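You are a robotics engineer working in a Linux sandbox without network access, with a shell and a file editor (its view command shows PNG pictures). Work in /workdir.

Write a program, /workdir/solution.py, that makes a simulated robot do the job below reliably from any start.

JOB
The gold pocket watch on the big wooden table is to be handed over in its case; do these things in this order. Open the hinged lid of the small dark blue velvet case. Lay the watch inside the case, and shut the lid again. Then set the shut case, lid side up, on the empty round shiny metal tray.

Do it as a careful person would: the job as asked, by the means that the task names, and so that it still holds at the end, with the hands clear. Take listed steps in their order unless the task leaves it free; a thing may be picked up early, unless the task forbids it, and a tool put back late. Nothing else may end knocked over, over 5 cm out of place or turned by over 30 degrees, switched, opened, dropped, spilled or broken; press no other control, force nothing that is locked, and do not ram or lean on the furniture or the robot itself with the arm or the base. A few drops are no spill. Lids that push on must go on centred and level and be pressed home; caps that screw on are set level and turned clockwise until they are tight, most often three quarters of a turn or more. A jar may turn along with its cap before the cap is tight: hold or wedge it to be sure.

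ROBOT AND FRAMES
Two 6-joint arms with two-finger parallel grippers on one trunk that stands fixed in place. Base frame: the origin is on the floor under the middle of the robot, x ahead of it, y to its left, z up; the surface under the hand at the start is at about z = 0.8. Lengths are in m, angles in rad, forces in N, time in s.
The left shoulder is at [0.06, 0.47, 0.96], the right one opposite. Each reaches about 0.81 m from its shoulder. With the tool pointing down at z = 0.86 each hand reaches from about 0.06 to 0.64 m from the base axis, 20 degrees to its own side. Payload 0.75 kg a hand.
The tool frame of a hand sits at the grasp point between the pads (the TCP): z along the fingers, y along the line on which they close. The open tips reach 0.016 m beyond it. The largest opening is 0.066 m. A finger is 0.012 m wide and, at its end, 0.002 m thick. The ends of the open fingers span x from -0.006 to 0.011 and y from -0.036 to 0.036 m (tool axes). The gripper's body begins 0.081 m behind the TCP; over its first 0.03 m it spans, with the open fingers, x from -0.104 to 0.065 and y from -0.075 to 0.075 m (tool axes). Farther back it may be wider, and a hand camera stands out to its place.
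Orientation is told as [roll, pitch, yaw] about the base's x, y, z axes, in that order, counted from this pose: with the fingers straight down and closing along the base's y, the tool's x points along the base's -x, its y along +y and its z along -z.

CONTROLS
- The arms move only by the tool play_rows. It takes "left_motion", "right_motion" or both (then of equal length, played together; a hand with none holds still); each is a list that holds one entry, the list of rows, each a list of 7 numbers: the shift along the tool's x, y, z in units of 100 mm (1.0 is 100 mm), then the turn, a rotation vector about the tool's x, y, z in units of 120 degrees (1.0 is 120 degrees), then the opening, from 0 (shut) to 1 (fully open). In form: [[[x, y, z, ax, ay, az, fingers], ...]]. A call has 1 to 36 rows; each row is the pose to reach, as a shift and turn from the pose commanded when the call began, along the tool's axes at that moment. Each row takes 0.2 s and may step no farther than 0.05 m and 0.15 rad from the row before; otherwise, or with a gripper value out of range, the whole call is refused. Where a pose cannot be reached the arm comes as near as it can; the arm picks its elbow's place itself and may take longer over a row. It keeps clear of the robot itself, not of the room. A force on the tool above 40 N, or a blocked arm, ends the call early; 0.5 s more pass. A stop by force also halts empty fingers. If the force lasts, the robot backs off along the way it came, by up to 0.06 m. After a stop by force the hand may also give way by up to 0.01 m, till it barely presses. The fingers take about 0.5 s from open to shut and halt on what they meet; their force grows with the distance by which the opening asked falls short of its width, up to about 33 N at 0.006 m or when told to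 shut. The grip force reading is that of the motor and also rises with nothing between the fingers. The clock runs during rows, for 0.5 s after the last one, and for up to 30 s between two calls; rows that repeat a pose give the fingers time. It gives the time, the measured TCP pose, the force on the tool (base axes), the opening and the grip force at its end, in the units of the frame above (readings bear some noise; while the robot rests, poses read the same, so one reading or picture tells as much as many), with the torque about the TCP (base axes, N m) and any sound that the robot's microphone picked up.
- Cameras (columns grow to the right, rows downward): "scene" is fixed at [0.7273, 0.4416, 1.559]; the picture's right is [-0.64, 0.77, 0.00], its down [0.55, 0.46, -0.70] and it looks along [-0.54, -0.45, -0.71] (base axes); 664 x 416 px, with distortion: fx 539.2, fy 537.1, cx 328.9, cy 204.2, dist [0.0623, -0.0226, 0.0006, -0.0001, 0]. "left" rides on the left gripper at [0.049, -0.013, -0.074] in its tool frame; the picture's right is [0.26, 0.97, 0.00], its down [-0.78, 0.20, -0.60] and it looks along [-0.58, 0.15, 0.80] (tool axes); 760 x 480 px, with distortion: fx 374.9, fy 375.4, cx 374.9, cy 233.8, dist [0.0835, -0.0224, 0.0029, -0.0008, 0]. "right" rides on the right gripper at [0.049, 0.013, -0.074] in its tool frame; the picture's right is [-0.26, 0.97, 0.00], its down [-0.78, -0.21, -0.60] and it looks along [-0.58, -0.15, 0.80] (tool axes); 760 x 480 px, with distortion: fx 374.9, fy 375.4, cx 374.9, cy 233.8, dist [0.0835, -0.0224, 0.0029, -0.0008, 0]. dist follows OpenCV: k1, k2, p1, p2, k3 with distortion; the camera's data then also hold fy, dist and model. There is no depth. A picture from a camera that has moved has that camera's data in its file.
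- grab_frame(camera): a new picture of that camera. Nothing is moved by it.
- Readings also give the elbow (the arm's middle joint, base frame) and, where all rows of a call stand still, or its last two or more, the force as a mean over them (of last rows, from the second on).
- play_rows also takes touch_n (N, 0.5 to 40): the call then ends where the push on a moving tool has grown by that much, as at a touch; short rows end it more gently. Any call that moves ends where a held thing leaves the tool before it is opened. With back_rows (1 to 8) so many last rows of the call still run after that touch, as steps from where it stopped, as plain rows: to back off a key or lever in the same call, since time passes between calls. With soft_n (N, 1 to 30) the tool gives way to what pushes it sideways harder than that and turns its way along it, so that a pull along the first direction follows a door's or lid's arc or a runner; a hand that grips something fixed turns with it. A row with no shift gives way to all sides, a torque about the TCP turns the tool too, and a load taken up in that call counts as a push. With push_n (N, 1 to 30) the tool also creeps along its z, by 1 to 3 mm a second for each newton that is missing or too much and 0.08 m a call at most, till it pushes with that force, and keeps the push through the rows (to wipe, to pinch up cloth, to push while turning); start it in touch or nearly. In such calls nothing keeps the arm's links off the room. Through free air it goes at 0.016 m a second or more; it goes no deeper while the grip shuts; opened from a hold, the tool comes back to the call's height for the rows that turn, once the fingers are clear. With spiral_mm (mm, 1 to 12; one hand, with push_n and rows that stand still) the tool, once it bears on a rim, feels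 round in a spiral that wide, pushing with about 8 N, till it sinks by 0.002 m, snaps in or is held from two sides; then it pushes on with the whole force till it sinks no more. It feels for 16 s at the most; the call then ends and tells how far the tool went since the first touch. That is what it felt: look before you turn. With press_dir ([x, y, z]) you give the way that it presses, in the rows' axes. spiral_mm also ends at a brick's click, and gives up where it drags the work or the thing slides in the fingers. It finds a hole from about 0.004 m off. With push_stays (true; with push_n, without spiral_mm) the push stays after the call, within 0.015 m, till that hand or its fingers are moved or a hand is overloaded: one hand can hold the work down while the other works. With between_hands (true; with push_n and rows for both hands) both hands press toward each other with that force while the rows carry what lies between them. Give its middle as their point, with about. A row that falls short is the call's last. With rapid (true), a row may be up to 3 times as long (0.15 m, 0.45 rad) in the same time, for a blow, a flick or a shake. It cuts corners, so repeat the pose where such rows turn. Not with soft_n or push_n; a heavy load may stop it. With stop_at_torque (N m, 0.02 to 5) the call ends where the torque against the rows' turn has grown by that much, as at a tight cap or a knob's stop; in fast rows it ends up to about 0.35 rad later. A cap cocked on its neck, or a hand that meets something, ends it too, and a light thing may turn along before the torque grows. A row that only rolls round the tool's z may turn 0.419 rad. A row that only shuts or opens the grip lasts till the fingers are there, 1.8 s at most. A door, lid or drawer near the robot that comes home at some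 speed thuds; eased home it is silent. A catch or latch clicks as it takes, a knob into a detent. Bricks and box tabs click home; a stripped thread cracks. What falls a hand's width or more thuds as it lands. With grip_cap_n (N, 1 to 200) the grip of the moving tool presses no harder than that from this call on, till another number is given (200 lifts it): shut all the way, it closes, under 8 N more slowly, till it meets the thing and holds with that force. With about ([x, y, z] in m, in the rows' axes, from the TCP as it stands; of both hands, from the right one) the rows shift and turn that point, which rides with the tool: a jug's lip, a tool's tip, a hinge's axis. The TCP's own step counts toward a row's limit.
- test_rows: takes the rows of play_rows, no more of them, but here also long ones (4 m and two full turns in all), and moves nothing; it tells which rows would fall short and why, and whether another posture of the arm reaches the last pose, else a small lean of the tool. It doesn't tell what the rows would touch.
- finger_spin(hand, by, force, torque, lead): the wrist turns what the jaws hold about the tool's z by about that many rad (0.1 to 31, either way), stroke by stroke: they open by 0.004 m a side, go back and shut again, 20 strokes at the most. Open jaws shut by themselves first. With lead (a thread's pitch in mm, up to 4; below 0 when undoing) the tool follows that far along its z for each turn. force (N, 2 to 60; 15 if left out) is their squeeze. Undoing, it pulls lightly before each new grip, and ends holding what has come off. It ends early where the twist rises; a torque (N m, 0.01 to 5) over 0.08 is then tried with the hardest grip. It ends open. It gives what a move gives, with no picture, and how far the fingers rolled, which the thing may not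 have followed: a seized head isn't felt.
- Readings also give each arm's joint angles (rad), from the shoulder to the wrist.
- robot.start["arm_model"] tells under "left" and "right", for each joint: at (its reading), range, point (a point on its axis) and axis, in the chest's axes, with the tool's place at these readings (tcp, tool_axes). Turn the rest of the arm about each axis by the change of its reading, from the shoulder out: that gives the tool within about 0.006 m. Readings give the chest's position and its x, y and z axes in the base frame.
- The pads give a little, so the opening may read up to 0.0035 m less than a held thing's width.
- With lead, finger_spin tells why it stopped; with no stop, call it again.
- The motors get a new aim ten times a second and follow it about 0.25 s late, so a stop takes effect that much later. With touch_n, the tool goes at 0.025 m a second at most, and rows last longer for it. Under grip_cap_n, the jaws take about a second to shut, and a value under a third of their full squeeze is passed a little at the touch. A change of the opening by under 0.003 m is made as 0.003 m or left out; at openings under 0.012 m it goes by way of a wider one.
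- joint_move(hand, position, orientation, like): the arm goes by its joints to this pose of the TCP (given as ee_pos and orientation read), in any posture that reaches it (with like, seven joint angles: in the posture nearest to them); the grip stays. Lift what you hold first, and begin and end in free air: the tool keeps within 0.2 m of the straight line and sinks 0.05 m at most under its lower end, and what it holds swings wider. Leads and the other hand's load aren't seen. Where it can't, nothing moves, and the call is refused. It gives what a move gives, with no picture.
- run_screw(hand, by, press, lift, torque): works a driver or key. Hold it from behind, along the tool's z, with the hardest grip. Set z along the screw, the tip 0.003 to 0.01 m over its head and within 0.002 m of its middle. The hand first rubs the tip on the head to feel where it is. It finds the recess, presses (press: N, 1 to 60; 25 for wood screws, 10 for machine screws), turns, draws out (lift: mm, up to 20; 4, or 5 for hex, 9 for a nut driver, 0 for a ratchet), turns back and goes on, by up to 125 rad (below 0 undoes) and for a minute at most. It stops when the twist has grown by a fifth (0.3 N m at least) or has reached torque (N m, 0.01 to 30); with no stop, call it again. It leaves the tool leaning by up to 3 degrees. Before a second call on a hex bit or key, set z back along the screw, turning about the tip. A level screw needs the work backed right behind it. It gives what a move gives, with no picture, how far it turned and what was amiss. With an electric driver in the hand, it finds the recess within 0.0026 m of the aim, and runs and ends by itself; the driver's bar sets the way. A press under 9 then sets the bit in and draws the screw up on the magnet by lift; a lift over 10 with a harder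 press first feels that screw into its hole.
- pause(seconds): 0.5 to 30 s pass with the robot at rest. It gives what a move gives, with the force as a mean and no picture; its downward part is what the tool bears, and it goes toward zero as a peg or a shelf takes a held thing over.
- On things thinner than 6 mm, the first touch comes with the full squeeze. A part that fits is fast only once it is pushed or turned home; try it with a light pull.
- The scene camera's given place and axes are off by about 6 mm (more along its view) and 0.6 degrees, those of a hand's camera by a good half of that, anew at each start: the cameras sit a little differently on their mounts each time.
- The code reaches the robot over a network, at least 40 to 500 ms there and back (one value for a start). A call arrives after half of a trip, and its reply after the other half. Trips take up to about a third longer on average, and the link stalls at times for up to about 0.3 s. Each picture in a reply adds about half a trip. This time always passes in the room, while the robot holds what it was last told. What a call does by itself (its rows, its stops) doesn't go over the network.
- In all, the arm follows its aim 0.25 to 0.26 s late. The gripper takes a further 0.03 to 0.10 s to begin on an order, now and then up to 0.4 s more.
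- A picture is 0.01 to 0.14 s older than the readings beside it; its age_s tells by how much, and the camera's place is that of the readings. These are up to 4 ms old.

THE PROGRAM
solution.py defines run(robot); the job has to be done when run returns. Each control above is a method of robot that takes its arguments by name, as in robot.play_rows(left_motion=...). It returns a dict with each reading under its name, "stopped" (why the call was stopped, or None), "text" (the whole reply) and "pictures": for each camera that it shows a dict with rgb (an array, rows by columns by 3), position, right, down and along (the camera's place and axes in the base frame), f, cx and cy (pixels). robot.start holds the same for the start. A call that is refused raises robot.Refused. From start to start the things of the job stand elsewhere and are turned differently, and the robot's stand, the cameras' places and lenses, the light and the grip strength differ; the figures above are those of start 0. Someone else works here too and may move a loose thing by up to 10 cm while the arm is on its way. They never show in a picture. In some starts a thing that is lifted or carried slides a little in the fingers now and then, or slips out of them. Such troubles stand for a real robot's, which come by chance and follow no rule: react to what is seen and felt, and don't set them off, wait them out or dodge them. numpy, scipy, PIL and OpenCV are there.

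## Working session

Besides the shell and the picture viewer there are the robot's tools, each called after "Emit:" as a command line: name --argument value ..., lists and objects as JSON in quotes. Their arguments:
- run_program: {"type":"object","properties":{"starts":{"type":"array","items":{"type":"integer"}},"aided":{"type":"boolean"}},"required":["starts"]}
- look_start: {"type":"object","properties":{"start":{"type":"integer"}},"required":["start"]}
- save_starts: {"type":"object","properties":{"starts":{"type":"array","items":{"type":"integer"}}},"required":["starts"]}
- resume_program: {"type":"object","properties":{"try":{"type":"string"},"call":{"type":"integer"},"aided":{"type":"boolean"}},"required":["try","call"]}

Start 0 reads:
t: 0.0
left_ee_pos: [0.3492, 0.0589, 0.9909]
left_orientation: [0.014, 0.007, 0.002]
left_contact_force: [0.4, -0.3, -0.4]
left_ft_torque: [-0.04, 0.04, 0.01]
left_grip_width: 0.0659
left_finger_force: 0.1
left_joint angles: [0.958, 0.543, 0.0, 1.014, -0.002, 1.602, 0.958]
left_elbow: [0.1779, 0.3022, 1.1859]
right_ee_pos: [0.3001, -0.1883, 1.0888]
right_orientation: [-0.008, 0.005, 0.0]
right_contact_force: [0.3, -0.4, -0.8]
right_ft_torque: [-0.07, -0.01, -0.02]
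right_grip_width: 0.0659
right_finger_force: 0.1
right_joint angles: [0.866, 0.047, 0.0, 1.417, -0.002, 1.686, 0.864]
right_elbow: [0.1081, -0.414, 1.2571]
chest position: [-0.0001, 0.0001, 0.9599]
chest axes: [[1.0, 0.0, 0.0], [0.0, 1.0, 0.0], [0.0, 0.0, 1.0]]
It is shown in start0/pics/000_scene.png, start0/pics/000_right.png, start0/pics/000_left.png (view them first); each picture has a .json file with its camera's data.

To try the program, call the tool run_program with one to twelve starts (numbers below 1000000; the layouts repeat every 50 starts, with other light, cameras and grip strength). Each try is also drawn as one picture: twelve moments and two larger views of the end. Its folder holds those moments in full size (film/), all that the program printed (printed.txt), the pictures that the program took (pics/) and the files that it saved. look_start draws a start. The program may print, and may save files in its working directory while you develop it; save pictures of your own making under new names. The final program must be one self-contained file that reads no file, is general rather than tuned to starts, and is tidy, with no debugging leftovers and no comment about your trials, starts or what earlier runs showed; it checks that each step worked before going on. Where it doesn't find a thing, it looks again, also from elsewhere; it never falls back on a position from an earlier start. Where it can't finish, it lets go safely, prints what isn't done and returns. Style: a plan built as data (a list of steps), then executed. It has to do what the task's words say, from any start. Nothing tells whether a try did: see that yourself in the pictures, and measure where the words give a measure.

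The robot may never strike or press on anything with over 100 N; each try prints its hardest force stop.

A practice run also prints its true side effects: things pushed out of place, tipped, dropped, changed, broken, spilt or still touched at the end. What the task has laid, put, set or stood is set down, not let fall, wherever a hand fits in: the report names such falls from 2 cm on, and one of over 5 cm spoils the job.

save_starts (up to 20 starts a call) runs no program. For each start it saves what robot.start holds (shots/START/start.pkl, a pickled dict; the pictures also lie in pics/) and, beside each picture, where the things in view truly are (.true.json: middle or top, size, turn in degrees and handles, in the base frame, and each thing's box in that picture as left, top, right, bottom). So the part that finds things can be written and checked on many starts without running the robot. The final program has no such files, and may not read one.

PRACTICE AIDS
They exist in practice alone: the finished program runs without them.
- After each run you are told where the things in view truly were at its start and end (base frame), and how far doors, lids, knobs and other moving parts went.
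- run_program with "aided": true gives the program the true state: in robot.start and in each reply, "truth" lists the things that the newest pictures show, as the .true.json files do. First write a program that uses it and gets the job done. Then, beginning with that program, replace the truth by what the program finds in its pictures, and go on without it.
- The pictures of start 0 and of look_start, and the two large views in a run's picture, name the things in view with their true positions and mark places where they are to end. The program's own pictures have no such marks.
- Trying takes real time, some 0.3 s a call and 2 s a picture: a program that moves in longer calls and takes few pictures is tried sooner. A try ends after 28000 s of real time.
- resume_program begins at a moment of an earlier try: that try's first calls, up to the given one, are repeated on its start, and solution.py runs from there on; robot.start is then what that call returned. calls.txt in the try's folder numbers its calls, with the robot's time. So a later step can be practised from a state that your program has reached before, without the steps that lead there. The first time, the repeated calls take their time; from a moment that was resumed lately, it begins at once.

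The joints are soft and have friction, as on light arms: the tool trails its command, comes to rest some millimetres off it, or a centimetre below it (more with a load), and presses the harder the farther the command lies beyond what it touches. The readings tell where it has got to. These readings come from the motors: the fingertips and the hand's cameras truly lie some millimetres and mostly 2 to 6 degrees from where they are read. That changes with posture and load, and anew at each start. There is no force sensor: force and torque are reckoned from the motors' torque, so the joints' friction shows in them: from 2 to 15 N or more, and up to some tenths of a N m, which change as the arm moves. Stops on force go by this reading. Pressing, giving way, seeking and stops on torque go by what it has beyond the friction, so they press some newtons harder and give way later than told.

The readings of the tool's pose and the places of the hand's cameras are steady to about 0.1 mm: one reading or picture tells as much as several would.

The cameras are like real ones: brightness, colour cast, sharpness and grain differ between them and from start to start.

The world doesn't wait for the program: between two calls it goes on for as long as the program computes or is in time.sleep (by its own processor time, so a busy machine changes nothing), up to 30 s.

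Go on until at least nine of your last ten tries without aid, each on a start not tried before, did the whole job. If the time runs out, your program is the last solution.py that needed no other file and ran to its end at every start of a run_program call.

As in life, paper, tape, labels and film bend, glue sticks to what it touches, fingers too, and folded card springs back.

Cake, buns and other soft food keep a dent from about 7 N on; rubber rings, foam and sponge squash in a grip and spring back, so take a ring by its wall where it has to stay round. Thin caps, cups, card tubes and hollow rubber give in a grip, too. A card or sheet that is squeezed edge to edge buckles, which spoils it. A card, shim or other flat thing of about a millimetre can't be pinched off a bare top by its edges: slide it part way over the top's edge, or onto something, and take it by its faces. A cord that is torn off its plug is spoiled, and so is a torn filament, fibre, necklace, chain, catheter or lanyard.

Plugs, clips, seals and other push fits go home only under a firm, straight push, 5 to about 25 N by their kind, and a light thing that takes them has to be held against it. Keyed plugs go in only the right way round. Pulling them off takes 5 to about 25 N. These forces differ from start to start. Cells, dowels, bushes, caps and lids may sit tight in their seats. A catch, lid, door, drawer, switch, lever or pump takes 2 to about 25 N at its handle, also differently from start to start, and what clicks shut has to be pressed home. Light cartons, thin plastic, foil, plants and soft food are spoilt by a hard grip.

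```bash
cd /workdir; ls -laR . | head -50; cat start0/pics/*.json; nproc; free -g; python3 -c "import sys, cv2, numpy, scipy; print(sys.version, cv2.__version__, numpy.__version__, scipy.__version__)"
```

```text
.:
total 16
drwxr-xr-x  4 agent agent 4096 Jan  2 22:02 .
drwxr-xr-x 22 root  root  4096 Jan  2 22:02 ..
drwxr-xr-x  2 agent agent 4096 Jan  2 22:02 pics
drwxr-xr-x  3 agent agent 4096 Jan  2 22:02 start0

./pics:
total 8
drwxr-xr-x 2 agent agent 4096 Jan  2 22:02 .
drwxr-xr-x 4 agent agent 4096 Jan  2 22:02 ..

./start0:
total 12
drwxr-xr-x 3 agent agent 4096 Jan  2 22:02 .
drwxr-xr-x 4 agent agent 4096 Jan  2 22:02 ..
drwxr-xr-x 2 agent agent 4096 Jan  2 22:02 pics

./start0/pics:
total 1288
drwxr-xr-x 2 agent agent   4096 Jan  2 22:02 .
drwxr-xr-x 3 agent agent   4096 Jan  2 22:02 ..
-rw-r--r-- 1 agent agent    277 Jan  1  1970 000_left.json
-rw-r--r-- 1 agent agent 441999 Jan  1  1970 000_left.png
-rw-r--r-- 1 agent agent    277 Jan  1  1970 000_right.json
-rw-r--r-- 1 agent agent 453488 Jan  1  1970 000_right.png
-rw-r--r-- 1 agent agent    275 Jan  1  1970 000_scene.json
-rw-r--r-- 1 agent agent 400348 Jan  1  1970 000_scene.png
{"position": [0.3023, 0.0458, 1.0654], "right": [-0.2576, 0.9661, 0.0154], "down": [0.7799, 0.1984, 0.5936], "along": [0.5704, 0.1649, -0.8047], "f": 374.9, "cx": 374.9, "cy": 233.8, "fy": 375.4, "dist": [0.0835, -0.0224, 0.0029, -0.0008, 0], "model": "radial", "age_s": 0.139}{"position": [0.2517, -0.1746, 1.1638], "right": [0.2547, 0.967, -0.01], "down": [0.7792, -0.1992, 0.5942], "along": [0.5726, -0.1592, -0.8043], "f": 374.9, "cx": 374.9, "cy": 233.8, "fy": 375.4, "dist": [0.0835, -0.0224, 0.0029, -0.0008, 0], "model": "radial", "age_s": 0.137}{"position": [0.7273, 0.4416, 1.559], "right": [-0.6401, 0.7683, 0.0], "down": [0.5488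, 0.4573, -0.6998], "along": [-0.5376, -0.448, -0.7143], "f": 539.2, "cx": 328.9, "cy": 204.2, "fy": 537.1, "dist": [0.0623, -0.0226, 0.0006, -0.0001, 0], "model": "radial", "age_s": 0.133}2
               total        used        free      shared  buff/cache   available
Mem:               3           0           3           0           0           3
Swap:              0           0           0
3.13.15 (main, Aug  5 2026, 12:25:43) [GCC 15.3.0] 4.12.0 2.3.5 1.16.1
```

View /workdir/start0/pics/000_scene.png

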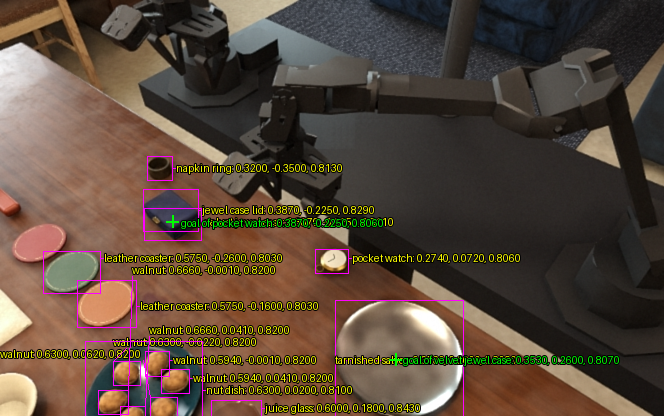

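View /workdir/start0/pics/000_left.png

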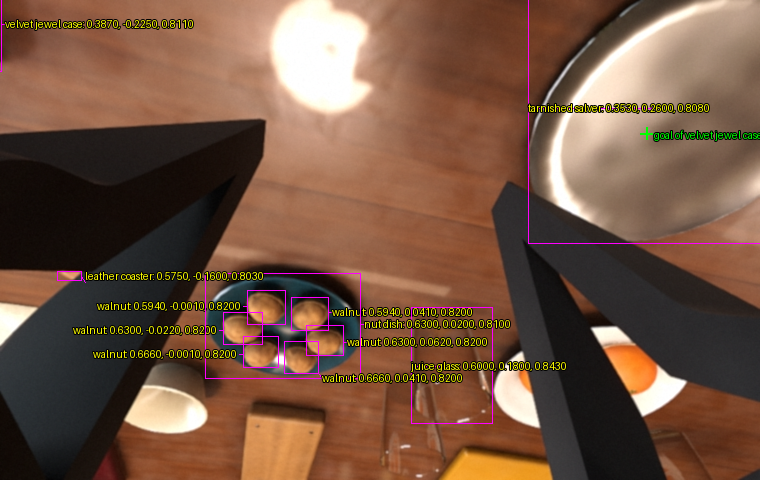

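View /workdir/start0/pics/000_right.png

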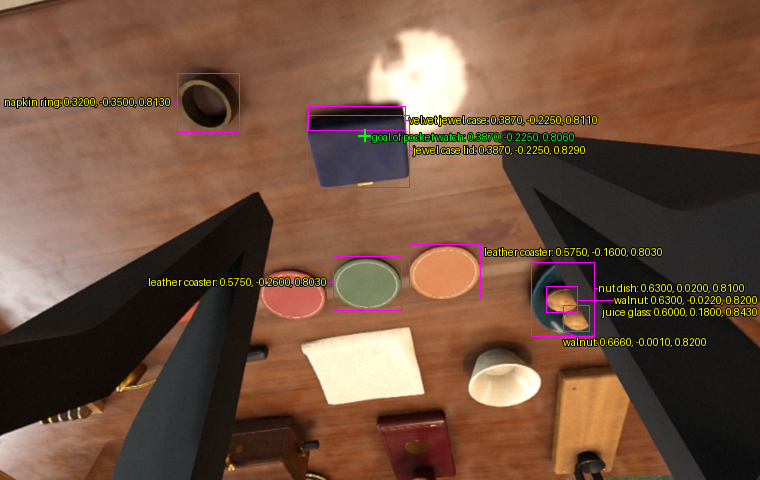

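Emit:
save_starts --starts '[0,1,2,3,4,5,6,7,8,9,10,11,12,13,14,15,16,17,18,19]'

```text
shots/0: start.pkl, pics/000_scene.true.json, pics/000_right.true.json, pics/000_left.true.json
shots/1: start.pkl, pics/000_scene.true.json, pics/000_right.true.json, pics/000_left.true.json
shots/2: start.pkl, pics/000_scene.true.json, pics/000_right.true.json, pics/000_left.true.json
shots/3: start.pkl, pics/000_scene.true.json, pics/000_right.true.json, pics/000_left.true.json
shots/4: start.pkl, pics/000_scene.true.json, pics/000_right.true.json, pics/000_left.true.json
shots/5: start.pkl, pics/000_scene.true.json, pics/000_right.true.json, pics/000_left.true.json
shots/6: start.pkl, pics/000_scene.true.json, pics/000_right.true.json, pics/000_left.true.json
shots/7: start.pkl, pics/000_scene.true.json, pics/000_right.true.json, pics/000_left.true.json
shots/8: start.pkl, pics/000_scene.true.json, pics/000_right.true.json, pics/000_left.true.json
shots/9: start.pkl, pics/000_scene.true.json, pics/000_right.true.json, pics/000_left.true.json
shots/10: start.pkl, pics/000_scene.true.json, pics/000_right.true.json, pics/000_left.true.json
shots/11: start.pkl, pics/000_scene.true.json, pics/000_right.true.json, pics/000_left.true.json
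shots/12: start.pkl, pics/000_scene.true.json, pics/000_right.true.json, pics/000_left.true.json
shots/13: start.pkl, pics/000_scene.true.json, pics/000_right.true.json, pics/000_left.true.json
shots/14: start.pkl, pics/000_scene.true.json, pics/000_right.true.json, pics/000_left.true.json
shots/15: start.pkl, pics/000_scene.true.json, pics/000_right.true.json, pics/000_left.true.json
shots/16: start.pkl, pics/000_scene.true.json, pics/000_right.true.json, pics/000_left.true.json
shots/17: start.pkl, pics/000_scene.true.json, pics/000_right.true.json, pics/000_left.true.json
shots/18: start.pkl, pics/000_scene.true.json, pics/000_right.true.json, pics/000_left.true.json
shots/19: start.pkl, pics/000_scene.true.json, pics/000_right.true.json, pics/000_left.true.json
```

```bash
cd /workdir; ls -R shots/0; cat shots/0/pics/000_scene.true.json; echo; cat shots/0/pics/000_right.true.json; python3 -c "
import pickle
d=pickle.load(open('shots/0/start.pkl','rb'))
for k,v in d.items():
    if k=='pictures':
        for c,p in v.items(): print(c,{a:(b if a!='rgb' else b.shape) for a,b in p.items()})
    else: print(k,v)
"
```

```text
shots/0:
pics
start.pkl

shots/0/pics:
000_left.json
000_left.png
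000_left.true.json
000_right.json
000_right.png
000_right.true.json
000_scene.json
000_scene.png
000_scene.true.json
{"time_s": 0.0, "things": [{"name": "jewel case lid", "centre": [0.387, -0.225, 0.829], "handles": [[0.421, -0.227, 0.824]], "moves": "turns", "axis": [-0.07, -1.0, 0.0], "pivot": [0.357, -0.223, 0.822], "now": -0.0, "shut_open": [0.0, 100.0], "box": [143, 189, 198, 231]}, {"name": "pocket watch", "centre": [0.274, 0.072, 0.806], "size": [0.048, 0.048, 0.012], "yaw": -106.0, "tilt": 0, "foot_top_z": [0.8, 0.812], "box": [315, 249, 348, 273]}, {"name": "jewel case inside", "top": [0.387, -0.225, 0.806], "size": [0.076, 0.046], "yaw": 86.0}, {"name": "velvet jewel case", "centre": [0.387, -0.225, 0.811], "size": [0.09, 0.06, 0.022], "yaw": 86.0, "tilt": 0, "foot_top_z": [0.8, 0.822], "box": [144, 208, 201, 240]}, {"name": "tarnished salver", "centre": [0.353, 0.26, 0.808], "size": [0.19, 0.185, 0.015], "yaw": -49.0, "tilt": 0, "foot_top_z": [0.8, 0.815], "box": [335, 300, 463, 418]}, {"name": "walnut", "centre": [0.594, 0.041, 0.82], "size": [0.036, 0.031, 0.029], "yaw": -45.0, "tilt": 0, "foot_top_z": [0.805, 0.835], "box": [161, 369, 189, 393]}, {"name": "walnut", "centre": [0.594, -0.001, 0.82], "size": [0.036, 0.031, 0.029], "yaw": 50.0, "tilt": 0, "foot_top_z": [0.805, 0.835], "box": [145, 351, 169, 376]}, {"name": "napkin ring", "centre": [0.32, -0.35, 0.813], "size": [0.044, 0.044, 0.025], "yaw": 90.0, "tilt": 0, "foot_top_z": [0.8, 0.825], "box": [147, 156, 172, 180]}, {"name": "juice glass", "centre": [0.6, 0.18, 0.843], "size": [0.072, 0.07, 0.085], "yaw": 90.0, "tilt": 0, "foot_top_z": [0.8, 0.885], "box": [211, 400, 261, 418]}, {"name": "walnut", "centre": [0.63, 0.062, 0.82], "size": [0.036, 0.031, 0.029], "yaw": -78.0, "tilt": 0, "foot_top_z":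 [0.805, 0.835], "box": [150, 397, 177, 419]}, {"name": "walnut", "centre": [0.63, -0.022, 0.82], "size": [0.036, 0.031, 0.029], "yaw": 102.0, "tilt": 0, "foot_top_z": [0.805, 0.835], "box": [113, 361, 140, 385]}, {"name": "nut dish", "centre": [0.63, 0.02, 0.81], "size": [0.156, 0.152, 0.02], "yaw": 90.0, "tilt": 0, "foot_top_z": [0.8, 0.821], "box": [85, 341, 202, 420]}, {"name": "walnut", "centre": [0.666, 0.041, 0.82], "size": [0.036, 0.031, 0.029], "yaw": -130.0, "tilt": 0, "foot_top_z": [0.805, 0.835], "box": [120, 406, 145, 419]}, {"name": "leather coaster", "centre": [0.575, -0.16, 0.803], "size": [0.088, 0.088, 0.006], "yaw": 90.0, "tilt": 0, "foot_top_z": [0.8, 0.806], "box": [77, 280, 136, 327]}, {"name": "walnut", "centre": [0.666, -0.001, 0.82], "size": [0.036, 0.031, 0.029], "yaw": 135.0, "tilt": 0, "foot_top_z": [0.805, 0.835], "box": [98, 390, 128, 414]}, {"name": "leather coaster", "centre": [0.575, -0.26, 0.803], "size": [0.088, 0.088, 0.006], "yaw": 90.0, "tilt": 0, "foot_top_z": [0.8, 0.806], "box": [43, 251, 100, 293]}]}
{"time_s": 0.0, "things": [{"name": "jewel case lid", "centre": [0.387, -0.225, 0.829], "handles": [[0.421, -0.227, 0.824]], "moves": "turns", "axis": [-0.07, -1.0, 0.0], "pivot": [0.357, -0.223, 0.822], "now": -0.0, "shut_open": [0.0, 100.0], "box": [307, 115, 409, 187]}, {"name": "pocket watch", "centre": [0.274, 0.072, 0.806], "size": [0.048, 0.048, 0.012], "yaw": -106.0, "tilt": 0, "foot_top_z": [0.8, 0.812]}, {"name": "jewel case inside", "top": [0.387, -0.225, 0.806], "size": [0.076, 0.046], "yaw": 86.0}, {"name": "velvet jewel case", "centre": [0.387, -0.225, 0.811], "size": [0.09, 0.06, 0.022], "yaw": 86.0, "tilt": 0, "foot_top_z": [0.8, 0.822], "box": [308, 106, 405, 130]}, {"name": "tarnished salver", "centre": [0.353, 0.26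, 0.808], "size": [0.19, 0.185, 0.015], "yaw": -49.0, "tilt": 0, "foot_top_z": [0.8, 0.815]}, {"name": "walnut", "centre": [0.594, 0.041, 0.82], "size": [0.036, 0.031, 0.029], "yaw": -45.0, "tilt": 0, "foot_top_z": [0.805, 0.835]}, {"name": "walnut", "centre": [0.594, -0.001, 0.82], "size": [0.036, 0.031, 0.029], "yaw": 50.0, "tilt": 0, "foot_top_z": [0.805, 0.835]}, {"name": "napkin ring", "centre": [0.32, -0.35, 0.813], "size": [0.044, 0.044, 0.025], "yaw": 90.0, "tilt": 0, "foot_top_z": [0.8, 0.825], "box": [177, 73, 239, 132]}, {"name": "juice glass", "centre": [0.6, 0.18, 0.843], "size": [0.072, 0.07, 0.085], "yaw": 90.0, "tilt": 0, "foot_top_z": [0.8, 0.885], "box": [761, 303, 779, 320]}, {"name": "walnut", "centre": [0.63, 0.062, 0.82], "size": [0.036, 0.031, 0.029], "yaw": -78.0, "tilt": 0, "foot_top_z": [0.805, 0.835]}, {"name": "walnut", "centre": [0.63, -0.022, 0.82], "size": [0.036, 0.031, 0.029], "yaw": 102.0, "tilt": 0, "foot_top_z": [0.805, 0.835], "box": [546, 286, 577, 312]}, {"name": "nut dish", "centre": [0.63, 0.02, 0.81], "size": [0.156, 0.152, 0.02], "yaw": 90.0, "tilt": 0, "foot_top_z": [0.8, 0.821], "box": [531, 262, 594, 336]}, {"name": "walnut", "centre": [0.666, 0.041, 0.82], "size": [0.036, 0.031, 0.029], "yaw": -130.0, "tilt": 0, "foot_top_z": [0.805, 0.835]}, {"name": "leather coaster", "centre": [0.575, -0.16, 0.803], "size": [0.088, 0.088, 0.006], "yaw": 90.0, "tilt": 0, "foot_top_z": [0.8, 0.806], "box": [409, 244, 480, 299]}, {"name": "walnut", "centre": [0.666, -0.001, 0.82], "size": [0.036, 0.031, 0.029], "yaw": 135.0, "tilt": 0, "foot_top_z": [0.805, 0.835], "box": [563, 305, 589, 331]}, {"name": "leather coaster", "centre": [0.575, -0.26, 0.803], "size": [0.088, 0.088, 0.006], "yaw": 90.0, "tilt": 0, "foot_top_z": [0.8, 0.806], "box":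 [333, 256, 401, 310]}]}stopped None
text t: 0.0
left_ee_pos: [0.3492, 0.0589, 0.9909]
left_orientation: [0.014, 0.007, 0.002]
left_contact_force: [0.4, -0.3, -0.4]
left_ft_torque: [-0.04, 0.04, 0.01]
left_grip_width: 0.0659
left_finger_force: 0.1
left_joint angles: [0.958, 0.543, 0.0, 1.014, -0.002, 1.602, 0.958]
left_elbow: [0.1779, 0.3022, 1.1859]
right_ee_pos: [0.3001, -0.1883, 1.0888]
right_orientation: [-0.008, 0.005, 0.0]
right_contact_force: [0.3, -0.4, -0.8]
right_ft_torque: [-0.07, -0.01, -0.02]
right_grip_width: 0.0659
right_finger_force: 0.1
right_joint angles: [0.866, 0.047, 0.0, 1.417, -0.002, 1.686, 0.864]
right_elbow: [0.1081, -0.414, 1.2571]
chest position: [-0.0001, 0.0001, 0.9599]
chest axes: [[1.0, 0.0, 0.0], [0.0, 1.0, 0.0], [0.0, 0.0, 1.0]]
t 0.0
left_ee_pos [0.3492, 0.0589, 0.9909]
left_orientation [0.014, 0.007, 0.002]
left_contact_force [0.4, -0.3, -0.4]
left_ft_torque [-0.04, 0.04, 0.01]
left_grip_width 0.0659
left_finger_force 0.1
left_joint angles [0.958, 0.543, 0.0, 1.014, -0.002, 1.602, 0.958]
left_elbow [0.1779, 0.3022, 1.1859]
right_ee_pos [0.3001, -0.1883, 1.0888]
right_orientation [-0.008, 0.005, 0.0]
right_contact_force [0.3, -0.4, -0.8]
right_ft_torque [-0.07, -0.01, -0.02]
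right_grip_width 0.0659
right_finger_force 0.1
right_joint angles [0.866, 0.047, 0.0, 1.417, -0.002, 1.686, 0.864]
right_elbow [0.1081, -0.414, 1.2571]
chest position [-0.0001, 0.0001, 0.9599]
chest axes [[1.0, 0.0, 0.0], [0.0, 1.0, 0.0], [0.0, 0.0, 1.0]]
scene {'position': array([0.7273, 0.4416, 1.559 ]), 'right': array([-0.6401,  0.7683,  0.    ]), 'down': array([ 0.5488,  0.4573, -0.6998]), 'along': array([-0.5376, -0.448 , -0.7143]), 'f': 539.2, 'cx': 328.9, 'cy': 204.2, 'fy': 537.1, 'dist': array([ 0.0623, -0.0226,  0.0006, -0.0001,  0.    ]), 'model': 'radial', 'age_s': 0.133, 'rgb': (416, 664, 3)}
right {'position': array([ 0.2517, -0.1746,  1.1638]), 'right': array([ 0.2547,  0.967 , -0.01  ]), 'down': array([ 0.7792, -0.1992,  0.5942]), 'along': array([ 0.5726, -0.1592, -0.8043]), 'f': 374.9, 'cx': 374.9, 'cy': 233.8, 'fy': 375.4, 'dist': array([ 0.0835, -0.0224,  0.0029, -0.0008,  0.    ]), 'model': 'radial', 'age_s': 0.137, 'rgb': (480, 760, 3)}
left {'position': array([0.3023, 0.0458, 1.0654]), 'right': array([-0.2576,  0.9661,  0.0154]), 'down': array([0.7799, 0.1984, 0.5936]), 'along': array([ 0.5704,  0.1649, -0.8047]), 'f': 374.9, 'cx': 374.9, 'cy': 233.8, 'fy': 375.4, 'dist': array([ 0.0835, -0.0224,  0.0029, -0.0008,  0.    ]), 'model': 'radial', 'age_s': 0.139, 'rgb': (480, 760, 3)}
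arm_model {'left': {'at': [0.95836, 0.54227, 0.0, 1.01439, -0.00192, 1.60134, 0.95836], 'range': [[-3.05433, 3.05433], [-1.81514, 1.22173], [0.0, 0.0], [0.03491, 3.10669], [-3.05433, 3.05433], [-1.8326, 2.19911], [-3.05433, 3.05433]], 'point': [[0.06, 0.47, -0.048], [0.06, 0.47, 0.0], [0.06, 0.47, 0.0], [0.1783, 0.3016, 0.2262], [0.2933, 0.1379, 0.2291], [0.3508, 0.0561, 0.2305], [0.35, 0.0577, 0.1258]], 'axis': [[0.0, 0.0, -1.0], [0.8182, 0.5749, 0.0], [0.0, 0.0, 0.0], [0.8182, 0.5749, 0.0], [-0.5748, 0.8182, -0.0142], [0.8182, 0.5749, 0.002], [0.0078, -0.0146, 0.9999]], 'slides': [False, False, False, False, False, False, False], 'tcp': [0.3493, 0.059, 0.0308], 'tool_axes': [[-1.0, -0.001, 0.007], [-0.0009, 0.9999, 0.0146], [-0.007, 0.0146, -0.9999]]}, 'right': {'at': [0.86568, 0.04782, 0.0, 1.41721, -0.00105, 1.68651, 0.86429], 'range': [[-3.05433, 3.05433], [-1.81514, 1.22173], [0.0, 0.0], [0.03491, 3.10669], [-3.05433, 3.05433], [-1.8326, 2.19911], [-3.05433, 3.05433]], 'point': [[0.06, -0.47, -0.0481], [0.06, -0.47, 0.0], [0.06, -0.47, 0.0], [0.1078, -0.4138, 0.2968], [0.2367, -0.2623, 0.3179], [0.3012, -0.1866, 0.3285], [0.3006, -0.1875, 0.2238]], 'axis': [[0.0, 0.0, 1.0], [-0.7615, 0.6481, 0.0], [0.0, 0.0, 0.0], [-0.7615, 0.6481, 0.0], [0.6445, 0.7573, 0.1056], [-0.7615, 0.6482, -0.001], [-0.0057, -0.0082, -1.0]], 'slides': [False, False, False, False, False, False, False], 'tcp': [0.3001, -0.1883, 0.1288], 'tool_axes': [[-1.0, -0.0004, 0.0049], [-0.0005, 1.0, -0.0082], [-0.0049, -0.0082, -1.0]]}}
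```

Emit:
save_starts --starts '[20,21,22,23,24,25,26,27,28,29,30,31,32,33,34,35,36,37,38,39]'

```text
shots/20: start.pkl, pics/000_scene.true.json, pics/000_right.true.json, pics/000_left.true.json
shots/21: start.pkl, pics/000_scene.true.json, pics/000_right.true.json, pics/000_left.true.json
shots/22: start.pkl, pics/000_scene.true.json, pics/000_right.true.json, pics/000_left.true.json
shots/23: start.pkl, pics/000_scene.true.json, pics/000_right.true.json, pics/000_left.true.json
shots/24: start.pkl, pics/000_scene.true.json, pics/000_right.true.json, pics/000_left.true.json
shots/25: start.pkl, pics/000_scene.true.json, pics/000_right.true.json, pics/000_left.true.json
shots/26: start.pkl, pics/000_scene.true.json, pics/000_right.true.json, pics/000_left.true.json
shots/27: start.pkl, pics/000_scene.true.json, pics/000_right.true.json, pics/000_left.true.json
shots/28: start.pkl, pics/000_scene.true.json, pics/000_right.true.json, pics/000_left.true.json
shots/29: start.pkl, pics/000_scene.true.json, pics/000_right.true.json, pics/000_left.true.json
shots/30: start.pkl, pics/000_scene.true.json, pics/000_right.true.json, pics/000_left.true.json
shots/31: start.pkl, pics/000_scene.true.json, pics/000_right.true.json, pics/000_left.true.json
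shots/32: start.pkl, pics/000_scene.true.json, pics/000_right.true.json, pics/000_left.true.json
shots/33: start.pkl, pics/000_scene.true.json, pics/000_right.true.json, pics/000_left.true.json
shots/34: start.pkl, pics/000_scene.true.json, pics/000_right.true.json, pics/000_left.true.json
shots/35: start.pkl, pics/000_scene.true.json, pics/000_right.true.json, pics/000_left.true.json
shots/36: start.pkl, pics/000_scene.true.json, pics/000_right.true.json, pics/000_left.true.json
shots/37: start.pkl, pics/000_scene.true.json, pics/000_right.true.json, pics/000_left.true.json
shots/38: start.pkl, pics/000_scene.true.json, pics/000_right.true.json, pics/000_left.true.json
shots/39: start.pkl, pics/000_scene.true.json, pics/000_right.true.json, pics/000_left.true.json
```

```bash
cd /workdir; cat > summ.py <<'E'
import json,pickle,glob,sys
for s in sorted(int(p.split('/')[1]) for p in glob.glob('shots/*')):
    th={}
    for c in ['scene','left','right']:
        for t in json.load(open(f'shots/{s}/pics/000_{c}.true.json'))['things']:
            th.setdefault(t['name'],t)
    d=pickle.load(open(f'shots/{s}/start.pkl','rb'))
    def g(n):
        t=th.get(n)
        return None if t is None else (t['centre'],t['size'],t['yaw'])
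    lid=th.get('jewel case lid')
    print(s,'case',g('velvet jewel case'),'h',lid and lid['handles'],'p',lid and lid['pivot'],'\n   watch',g('pocket watch'),'tray',g('tarnished salver'), '\n   ',d['left_ee_pos'],d['right_ee_pos'],d['chest position'],d['pictures']['scene']['position'], [(n,t['centre'][:2]) for n,t in th.items() if 'centre' in t and t['centre'][0]<0.55 and n not in('velvet jewel case','jewel case lid','pocket watch','tarnished salver')])
E
python3 summ.py
```

```text
0 case ([0.387, -0.225, 0.811], [0.09, 0.06, 0.022], 86.0) h [[0.421, -0.227, 0.824]] p [0.357, -0.223, 0.822] 
   watch ([0.274, 0.072, 0.806], [0.048, 0.048, 0.012], -106.0) tray ([0.353, 0.26, 0.808], [0.19, 0.185, 0.015], -49.0) 
    [0.3492, 0.0589, 0.9909] [0.3001, -0.1883, 1.0888] [-0.0001, 0.0001, 0.9599] [0.7273 0.4416 1.559 ] [('napkin ring', [0.32, -0.35])]
1 case ([0.433, -0.337, 0.811], [0.09, 0.06, 0.022], -107.0) h [[0.4, -0.327, 0.824]] p [0.462, -0.346, 0.822] 
   watch ([0.246, -0.112, 0.806], [0.048, 0.048, 0.012], 11.0) tray ([0.362, 0.102, 0.808], [0.19, 0.185, 0.015], 120.0) 
    [0.2875, -0.0377, 0.9939] [0.3317, -0.4797, 1.0664] [0.0001, -0.0001, 0.9601] [ 0.7058 -0.2986  1.6528] [('napkin ring', [0.32, -0.45])]
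2 case ([0.498, -0.159, 0.811], [0.09, 0.06, 0.022], 119.0) h [[0.528, -0.142, 0.824]] p [0.472, -0.174, 0.822] 
   watch ([0.385, -0.122, 0.806], [0.048, 0.048, 0.012], 118.0) tray ([0.358, 0.175, 0.808], [0.19, 0.185, 0.015], -73.0) 
    [0.3445, 0.0833, 1.0323] [0.4129, -0.3427, 1.0214] [0.0, 0.0, 0.9599] [0.8327 0.2356 1.5499] [('napkin ring', [0.37, -0.4])]
3 case ([0.406, -0.234, 0.811], [0.09, 0.06, 0.022], 7.0) h [[0.41, -0.268, 0.824]] p [0.403, -0.204, 0.822] 
   watch ([0.25, -0.047, 0.806], [0.048, 0.048, 0.012], 9.0) tray ([0.429, 0.045, 0.808], [0.19, 0.185, 0.015], -97.0) 
    [0.2892, -0.0224, 0.9903] [0.3036, -0.2874, 1.1098] [-0.0001, 0.0001, 0.9601] [ 0.8095 -0.3174  1.4377] [('napkin ring', [0.32, -0.4])]
4 case ([0.431, -0.229, 0.811], [0.09, 0.06, 0.022], 114.0) h [[0.462, -0.215, 0.824]] p [0.404, -0.241, 0.822] 
   watch ([0.31, -0.044, 0.806], [0.048, 0.048, 0.012], -58.0) tray ([0.37, 0.25, 0.808], [0.19, 0.185, 0.015], 39.0) 
    [0.3525, 0.0379, 0.99] [0.4586, -0.3645, 1.0247] [-0.0, 0.0, 0.96] [0.8735 0.1162 1.5874] [('napkin ring', [0.37, -0.4])]
5 case ([0.361, -0.207, 0.811], [0.09, 0.06, 0.022], 147.0) h [[0.379, -0.178, 0.824]] p [0.345, -0.232, 0.822] 
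   watch ([0.48, -0.112, 0.806], [0.048, 0.048, 0.012], -33.0) tray ([0.397, 0.289, 0.808], [0.19, 0.185, 0.015], 96.0) 
    [0.3505, 0.0491, 1.0249] [0.2919, -0.2014, 1.1008] [-0.0001, 0.0, 0.9601] [0.8643 0.3181 1.5163] [('napkin ring', [0.32, -0.4])]
6 case ([0.292, -0.18, 0.811], [0.09, 0.06, 0.022], -71.0) h [[0.26, -0.191, 0.824]] p [0.32, -0.17, 0.822] 
   watch ([0.463, -0.074, 0.806], [0.048, 0.048, 0.012], -96.0) tray ([0.313, 0.252, 0.808], [0.19, 0.185, 0.015], 166.0) 
    [0.3541, 0.0162, 1.01] [0.3158, -0.2752, 1.1081] [0.0002, -0.0, 0.96] [-0.0567 -0.4237  1.5442] [('napkin ring', [0.32, -0.4])]
7 case ([0.313, -0.156, 0.811], [0.09, 0.06, 0.022], -120.0) h [[0.284, -0.139, 0.824]] p [0.339, -0.171, 0.822] 
   watch ([0.277, -0.036, 0.806], [0.048, 0.048, 0.012], -115.0) tray ([0.364, 0.151, 0.808], [0.19, 0.185, 0.015], -36.0) 
    [0.2885, 0.0315, 1.0446] [0.3968, -0.3537, 1.0313] [0.0, 0.0002, 0.96] [ 0.6965 -0.3728  1.5545] []
8 case ([0.37, -0.182, 0.811], [0.09, 0.06, 0.022], -174.0) h [[0.366, -0.148, 0.824]] p [0.373, -0.212, 0.822] 
   watch ([0.505, -0.137, 0.806], [0.048, 0.048, 0.012], 131.0) tray ([0.422, 0.127, 0.808], [0.19, 0.185, 0.015], -10.0) 
    [0.2859, 0.0517, 1.0703] [0.4171, -0.3539, 1.025] [0.0002, -0.0001, 0.96] [ 0.8192 -0.1992  1.5645] [('napkin ring', [0.37, -0.4])]
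9 case ([0.292, -0.144, 0.811], [0.09, 0.06, 0.022], 170.0) h [[0.298, -0.111, 0.824]] p [0.287, -0.174, 0.822] 
   watch ([0.356, -0.008, 0.806], [0.048, 0.048, 0.012], 161.0) tray ([0.385, 0.18, 0.808], [0.19, 0.185, 0.015], 140.0) 
    [0.2845, 0.0585, 1.0469] [0.2911, -0.2009, 1.1043] [0.0, 0.0001, 0.96] [-0.2489 -0.3382  1.3666] [('napkin ring', [0.32, -0.35])]
10 case ([0.386, -0.08, 0.811], [0.09, 0.06, 0.022], 114.0) h [[0.417, -0.066, 0.824]] p [0.359, -0.092, 0.822] 
   watch ([0.286, -0.029, 0.806], [0.048, 0.048, 0.012], 148.0) tray ([0.384, 0.288, 0.808], [0.19, 0.185, 0.015], 72.0) 
    [0.3295, 0.1314, 1.0261] [0.3239, -0.1417, 0.9922] [0.0001, -0.0002, 0.96] [ 0.7841 -0.1704  1.4878] [('napkin ring', [0.32, -0.35])]
11 case ([0.316, -0.131, 0.811], [0.09, 0.06, 0.022], 135.0) h [[0.34, -0.107, 0.824]] p [0.295, -0.152, 0.822] 
   watch ([0.286, -0.014, 0.806], [0.048, 0.048, 0.012], -149.0) tray ([0.355, 0.252, 0.808], [0.19, 0.185, 0.015], 109.0) 
    [0.3349, 0.1146, 0.9913] [0.3553, -0.2222, 1.0283] [0.0001, 0.0001, 0.9602] [-0.1207 -0.3464  1.5077] [('napkin ring', [0.32, -0.4])]
12 case ([0.404, -0.158, 0.811], [0.09, 0.06, 0.022], -165.0) h [[0.395, -0.125, 0.824]] p [0.412, -0.187, 0.822] 
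   watch ([0.518, -0.03, 0.806], [0.048, 0.048, 0.012], 86.0) tray ([0.406, 0.228, 0.808], [0.19, 0.185, 0.015], 62.0) 
    [0.3475, 0.0675, 0.9914] [0.3652, -0.2042, 1.0139] [-0.0, 0.0002, 0.9599] [0.7305 0.3702 1.5814] [('napkin ring', [0.37, -0.4])]
13 case ([0.403, -0.228, 0.811], [0.09, 0.06, 0.022], 128.0) h [[0.43, -0.207, 0.824]] p [0.38, -0.247, 0.822] 
   watch ([0.451, -0.061, 0.806], [0.048, 0.048, 0.012], 3.0) tray ([0.468, 0.121, 0.808], [0.19, 0.185, 0.015], 178.0) 
    [0.2875, 0.0394, 1.0679] [0.3852, -0.4046, 1.084] [0.0001, -0.0, 0.9599] [0.985  0.2721 1.8515] [('napkin ring', [0.37, -0.4])]
14 case ([0.349, -0.233, 0.811], [0.09, 0.06, 0.022], 94.0) h [[0.383, -0.231, 0.824]] p [0.319, -0.235, 0.822] 
   watch ([0.334, -0.08, 0.806], [0.048, 0.048, 0.012], -5.0) tray ([0.458, 0.133, 0.808], [0.19, 0.185, 0.015], 5.0) 
    [0.3536, 0.0209, 0.9893] [0.3953, -0.3673, 1.0322] [0.0, -0.0, 0.9599] [ 0.9113 -0.3204  1.4205] [('napkin ring', [0.37, -0.45])]
15 case ([0.538, -0.142, 0.811], [0.09, 0.06, 0.022], 83.0) h [[0.572, -0.146, 0.824]] p [0.508, -0.138, 0.822] 
   watch ([0.416, -0.185, 0.806], [0.048, 0.048, 0.012], -116.0) tray ([0.432, 0.217, 0.808], [0.19, 0.185, 0.015], -49.0) 
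    [0.3499, 0.055, 0.9909] [0.3141, -0.1644, 1.1021] [0.0, -0.0001, 0.9601] [0.878  0.2081 1.5792] [('napkin ring', [0.37, -0.45])]
16 case ([0.477, -0.102, 0.811], [0.09, 0.06, 0.022], 76.0) h [[0.51, -0.11, 0.824]] p [0.448, -0.095, 0.822] 
   watch ([0.391, -0.158, 0.806], [0.048, 0.048, 0.012], -93.0) tray ([0.315, 0.161, 0.808], [0.19, 0.185, 0.015], 93.0) 
    [0.3359, 0.1127, 1.0485] [0.3649, -0.204, 1.0512] [0.0001, 0.0001, 0.9601] [0.742  0.3749 1.4906] [('napkin ring', [0.32, -0.45])]
17 case ([0.377, -0.255, 0.811], [0.09, 0.06, 0.022], -116.0) h [[0.347, -0.24, 0.824]] p [0.404, -0.268, 0.822] 
   watch ([0.251, 0.008, 0.806], [0.048, 0.048, 0.012], -104.0) tray ([0.417, 0.07, 0.808], [0.19, 0.185, 0.015], -86.0) 
    [0.354, 0.0136, 0.9895] [0.3714, -0.4284, 1.0993] [-0.0001, -0.0002, 0.9601] [ 0.8731 -0.3352  1.443 ] [('napkin ring', [0.32, -0.4])]
18 case ([0.458, -0.177, 0.811], [0.09, 0.06, 0.022], 48.0) h [[0.483, -0.2, 0.824]] p [0.436, -0.157, 0.822] 
   watch ([0.315, -0.16, 0.806], [0.048, 0.048, 0.012], 75.0) tray ([0.349, 0.209, 0.808], [0.19, 0.185, 0.015], 154.0) 
    [0.3493, 0.0574, 0.991] [0.3441, -0.2384, 1.0882] [0.0, 0.0001, 0.96] [0.8924 0.1374 1.5365] [('napkin ring', [0.32, -0.45])]
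19 case ([0.386, -0.198, 0.811], [0.09, 0.06, 0.022], -28.0) h [[0.37, -0.228, 0.824]] p [0.4, -0.171, 0.822] 
   watch ([0.287, -0.163, 0.806], [0.048, 0.048, 0.012], -164.0) tray ([0.356, 0.24, 0.808], [0.19, 0.185, 0.015], -82.0) 
    [0.3514, 0.0458, 1.0162] [0.3517, -0.317, 1.0899] [0.0001, 0.0, 0.9598] [0.8636 0.3359 1.4007] [('napkin ring', [0.32, -0.45])]
20 case ([0.416, -0.167, 0.811], [0.09, 0.06, 0.022], 20.0) h [[0.427, -0.199, 0.824]] p [0.406, -0.139, 0.822] 
   watch ([0.498, -0.019, 0.806], [0.048, 0.048, 0.012], -72.0) tray ([0.355, 0.018, 0.808], [0.19, 0.185, 0.015], 89.0) 
    [0.3532, 0.0236, 0.9896] [0.3496, -0.2293, 1.0542] [0.0001, -0.0, 0.9599] [0.7805 0.1079 1.4856] [('napkin ring', [0.32, -0.4])]
21 case ([0.466, -0.254, 0.811], [0.09, 0.06, 0.022], 73.0) h [[0.499, -0.264, 0.824]] p [0.437, -0.245, 0.822] 
   watch ([0.335, -0.004, 0.806], [0.048, 0.048, 0.012], 145.0) tray ([0.379, 0.205, 0.808], [0.19, 0.185, 0.015], 15.0) 
    [0.352, 0.0419, 1.0224] [0.3441, -0.3597, 1.078] [-0.0001, 0.0001, 0.9601] [ 0.8351 -0.1833  1.5812] [('napkin ring', [0.32, -0.4])]
22 case ([0.29, -0.117, 0.811], [0.09, 0.06, 0.022], -173.0) h [[0.286, -0.083, 0.824]] p [0.294, -0.147, 0.822] 
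   watch ([0.313, -0.028, 0.806], [0.048, 0.048, 0.012], 173.0) tray ([0.343, 0.185, 0.808], [0.19, 0.185, 0.015], -159.0) 
    [0.337, 0.1086, 0.9917] [0.3705, -0.2471, 1.0529] [0.0001, 0.0, 0.96] [ 0.7175 -0.3078  1.4756] [('napkin ring', [0.32, -0.4])]
23 case ([0.309, -0.159, 0.811], [0.09, 0.06, 0.022], 126.0) h [[0.337, -0.139, 0.824]] p [0.285, -0.177, 0.822] 
   watch ([0.436, -0.089, 0.806], [0.048, 0.048, 0.012], -172.0) tray ([0.383, 0.185, 0.808], [0.19, 0.185, 0.015], 123.0) 
    [0.2901, 0.0164, 1.0573] [0.3399, -0.3066, 1.0973] [-0.0, 0.0001, 0.96] [-0.2591 -0.4041  1.3963] [('napkin ring', [0.32, -0.4])]
24 case ([0.352, -0.224, 0.811], [0.09, 0.06, 0.022], -5.0) h [[0.349, -0.258, 0.824]] p [0.354, -0.194, 0.822] 
   watch ([0.278, -0.131, 0.806], [0.048, 0.048, 0.012], -145.0) tray ([0.338, 0.104, 0.808], [0.19, 0.185, 0.015], -180.0) 
    [0.2888, -0.0267, 0.99] [0.4018, -0.3886, 1.0784] [0.0002, -0.0001, 0.9601] [0.8569 0.2174 1.376 ] [('napkin ring', [0.32, -0.45])]
25 case ([0.411, -0.302, 0.811], [0.09, 0.06, 0.022], 74.0) h [[0.444, -0.311, 0.824]] p [0.382, -0.294, 0.822] 
   watch ([0.419, -0.028, 0.806], [0.048, 0.048, 0.012], -84.0) tray ([0.381, 0.236, 0.808], [0.19, 0.185, 0.015], 61.0) 
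    [0.2885, 0.0292, 1.0571] [0.3785, -0.3346, 1.0916] [0.0, -0.0, 0.9602] [0.9609 0.3209 1.4465] [('napkin ring', [0.32, -0.45])]
26 case ([0.468, -0.126, 0.811], [0.09, 0.06, 0.022], -114.0) h [[0.437, -0.112, 0.824]] p [0.495, -0.138, 0.822] 
   watch ([0.413, 0.071, 0.806], [0.048, 0.048, 0.012], -129.0) tray ([0.389, 0.229, 0.808], [0.19, 0.185, 0.015], -96.0) 
    [0.2812, 0.0722, 1.0677] [0.3948, -0.2048, 1.0168] [0.0, 0.0003, 0.9599] [0.5795 0.5389 1.545 ] [('napkin ring', [0.32, -0.35])]
27 case ([0.473, -0.211, 0.811], [0.09, 0.06, 0.022], -18.0) h [[0.462, -0.243, 0.824]] p [0.482, -0.183, 0.822] 
   watch ([0.458, 0.037, 0.806], [0.048, 0.048, 0.012], 122.0) tray ([0.366, 0.307, 0.808], [0.19, 0.185, 0.015], 160.0) 
    [0.2829, 0.0625, 1.0437] [0.3555, -0.2202, 1.0749] [-0.0002, -0.0001, 0.9599] [0.7515 0.9061 1.7631] [('napkin ring', [0.32, -0.35])]
28 case ([0.433, -0.127, 0.811], [0.09, 0.06, 0.022], 152.0) h [[0.449, -0.097, 0.824]] p [0.419, -0.154, 0.822] 
   watch ([0.33, -0.026, 0.806], [0.048, 0.048, 0.012], -142.0) tray ([0.422, 0.142, 0.808], [0.19, 0.185, 0.015], 12.0) 
    [0.3434, 0.0867, 1.0227] [0.3044, -0.1813, 1.1114] [0.0001, -0.0, 0.9601] [0.85   0.1688 1.4859] [('napkin ring', [0.37, -0.4])]
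29 case ([0.53, -0.128, 0.811], [0.09, 0.06, 0.022], -56.0) h [[0.502, -0.147, 0.824]] p [0.555, -0.111, 0.822] 
   watch ([0.362, -0.128, 0.806], [0.048, 0.048, 0.012], -80.0) tray ([0.397, 0.243, 0.808], [0.19, 0.185, 0.015], 35.0) 
    [0.2735, 0.0971, 1.073] [0.3629, -0.2547, 1.051] [-0.0001, 0.0, 0.96] [ 0.8438 -0.408   1.4115] [('napkin ring', [0.37, -0.4])]
30 case ([0.38, -0.259, 0.811], [0.09, 0.06, 0.022], -14.0) h [[0.372, -0.292, 0.824]] p [0.387, -0.23, 0.822] 
   watch ([0.414, -0.059, 0.806], [0.048, 0.048, 0.012], 128.0) tray ([0.412, 0.188, 0.808], [0.19, 0.185, 0.015], -172.0) 
    [0.2899, 0.0099, 1.0407] [0.3454, -0.3212, 1.1202] [-0.0001, -0.0, 0.9599] [0.8778 0.1865 1.5012] [('napkin ring', [0.32, -0.4])]
31 case ([0.48, -0.229, 0.811], [0.09, 0.06, 0.022], -58.0) h [[0.451, -0.247, 0.824]] p [0.505, -0.213, 0.822] 
   watch ([0.328, 0.011, 0.806], [0.048, 0.048, 0.012], -56.0) tray ([0.318, 0.216, 0.808], [0.19, 0.185, 0.015], -109.0) 
    [0.3488, 0.0607, 1.022] [0.3655, -0.2661, 1.0872] [-0.0001, 0.0, 0.96] [ 0.7644 -0.5453  1.4109] [('napkin ring', [0.32, -0.35])]
32 case ([0.386, -0.211, 0.811], [0.09, 0.06, 0.022], 100.0) h [[0.42, -0.205, 0.824]] p [0.356, -0.216, 0.822] 
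   watch ([0.368, -0.108, 0.806], [0.048, 0.048, 0.012], -67.0) tray ([0.343, 0.114, 0.808], [0.19, 0.185, 0.015], -92.0) 
    [0.2891, 0.0287, 1.0438] [0.3957, -0.4373, 1.0313] [-0.0001, 0.0, 0.9601] [-0.2166 -0.4075  1.5422] [('napkin ring', [0.32, -0.45])]
33 case ([0.415, -0.179, 0.811], [0.09, 0.06, 0.022], -16.0) h [[0.405, -0.212, 0.824]] p [0.423, -0.15, 0.822] 
   watch ([0.313, 0.018, 0.806], [0.048, 0.048, 0.012], 43.0) tray ([0.393, 0.204, 0.808], [0.19, 0.185, 0.015], -100.0) 
    [0.2862, 0.0484, 1.0539] [0.3013, -0.1868, 1.0813] [0.0, 0.0001, 0.96] [1.0775 0.5116 1.6626] [('napkin ring', [0.32, -0.4])]
34 case ([0.444, -0.273, 0.811], [0.09, 0.06, 0.022], -43.0) h [[0.421, -0.298, 0.824]] p [0.464, -0.251, 0.822] 
   watch ([0.439, -0.16, 0.806], [0.048, 0.048, 0.012], 170.0) tray ([0.384, 0.042, 0.808], [0.19, 0.185, 0.015], 145.0) 
    [0.2879, -0.0316, 0.9907] [0.3247, -0.3648, 1.0925] [0.0, -0.0, 0.96] [ 0.7452 -0.3187  1.5803] [('napkin ring', [0.37, -0.4])]
35 case ([0.414, -0.109, 0.811], [0.09, 0.06, 0.022], -161.0) h [[0.403, -0.077, 0.824]] p [0.424, -0.137, 0.822] 
   watch ([0.288, -0.129, 0.806], [0.048, 0.048, 0.012], -175.0) tray ([0.332, 0.221, 0.808], [0.19, 0.185, 0.015], 16.0) 
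    [0.3492, 0.0584, 0.9902] [0.3131, -0.1661, 1.077] [-0.0002, -0.0002, 0.9599] [0.8107 0.0734 1.5402] [('napkin ring', [0.32, -0.4])]
36 case ([0.339, -0.165, 0.811], [0.09, 0.06, 0.022], -146.0) h [[0.32, -0.137, 0.824]] p [0.356, -0.19, 0.822] 
   watch ([0.418, 0.036, 0.806], [0.048, 0.048, 0.012], 38.0) tray ([0.346, 0.307, 0.808], [0.19, 0.185, 0.015], -132.0) 
    [0.3377, 0.1066, 1.034] [0.3548, -0.2211, 1.0339] [0.0, 0.0, 0.96] [0.7887 0.068  1.6084] [('napkin ring', [0.32, -0.35])]
37 case ([0.492, -0.141, 0.811], [0.09, 0.06, 0.022], -100.0) h [[0.459, -0.135, 0.824]] p [0.522, -0.146, 0.822] 
   watch ([0.403, -0.13, 0.806], [0.048, 0.048, 0.012], -134.0) tray ([0.349, 0.076, 0.808], [0.19, 0.185, 0.015], -2.0) 
    [0.3451, 0.0792, 0.9911] [0.3032, -0.1835, 1.0794] [0.0, 0.0, 0.9602] [0.9051 0.2547 1.3757] [('napkin ring', [0.32, -0.45])]
38 case ([0.334, -0.169, 0.811], [0.09, 0.06, 0.022], 17.0) h [[0.344, -0.201, 0.824]] p [0.325, -0.14, 0.822] 
   watch ([0.411, -0.014, 0.806], [0.048, 0.048, 0.012], 52.0) tray ([0.401, 0.192, 0.808], [0.19, 0.185, 0.015], -7.0) 
    [0.351, 0.0457, 1.022] [0.318, -0.2722, 1.0801] [-0.0, -0.0001, 0.9602] [0.8787 0.3192 1.3632] [('napkin ring', [0.32, -0.4])]
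39 case ([0.437, -0.289, 0.811], [0.09, 0.06, 0.022], 83.0) h [[0.471, -0.293, 0.824]] p [0.407, -0.285, 0.822] 
   watch ([0.25, -0.118, 0.806], [0.048, 0.048, 0.012], -169.0) tray ([0.375, 0.171, 0.808], [0.19, 0.185, 0.015], -122.0) 
    [0.3543, 0.002, 0.9896] [0.3683, -0.3648, 1.0432] [0.0, 0.0, 0.96] [ 0.9812 -0.1866  1.3826] [('napkin ring', [0.32, -0.45])]
```

```bash
cd /workdir; mkdir -p v; cat > mont.py <<'E'
import cv2,sys,numpy as np
def mont(files,out,cols=3,scale=1.0,labels=None):
    ims=[]
    for i,f in enumerate(files):
        im=cv2.imread(f) if isinstance(f,str) else f
        im=cv2.resize(im,None,fx=scale,fy=scale,interpolation=cv2.INTER_AREA if scale<1 else cv2.INTER_CUBIC)
        if labels: cv2.putText(im,str(labels[i]),(5,20),cv2.FONT_HERSHEY_SIMPLEX,0.6,(0,255,255),2)
        ims.append(im)
    h=max(i.shape[0] for i in ims); w=max(i.shape[1] for i in ims)
    rows=(len(ims)+cols-1)//cols
    M=np.zeros((h*rows,w*cols,3),np.uint8)
    for i,im in enumerate(ims):
        M[(i//cols)*h:(i//cols)*h+im.shape[0],(i%cols)*w:(i%cols)*w+im.shape[1]]=im
    cv2.imwrite(out,M)
if __name__=='__main__':
    mont(sys.argv[4:],sys.argv[1],int(sys.argv[2]),float(sys.argv[3]),[f.split('/')[-1][:-4] for f in sys.argv[4:]])
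E
python3 -c "
from mont import *
mont([f'shots/{s}/pics/000_scene.png' for s in range(0,12)],'v/a.png',3,0.9,list(range(0,12)))
mont([f'shots/{s}/pics/000_right.png' for s in range(0,12)],'v/b.png',3,0.8,list(range(0,12)))
"
```

```text
(no output)
```

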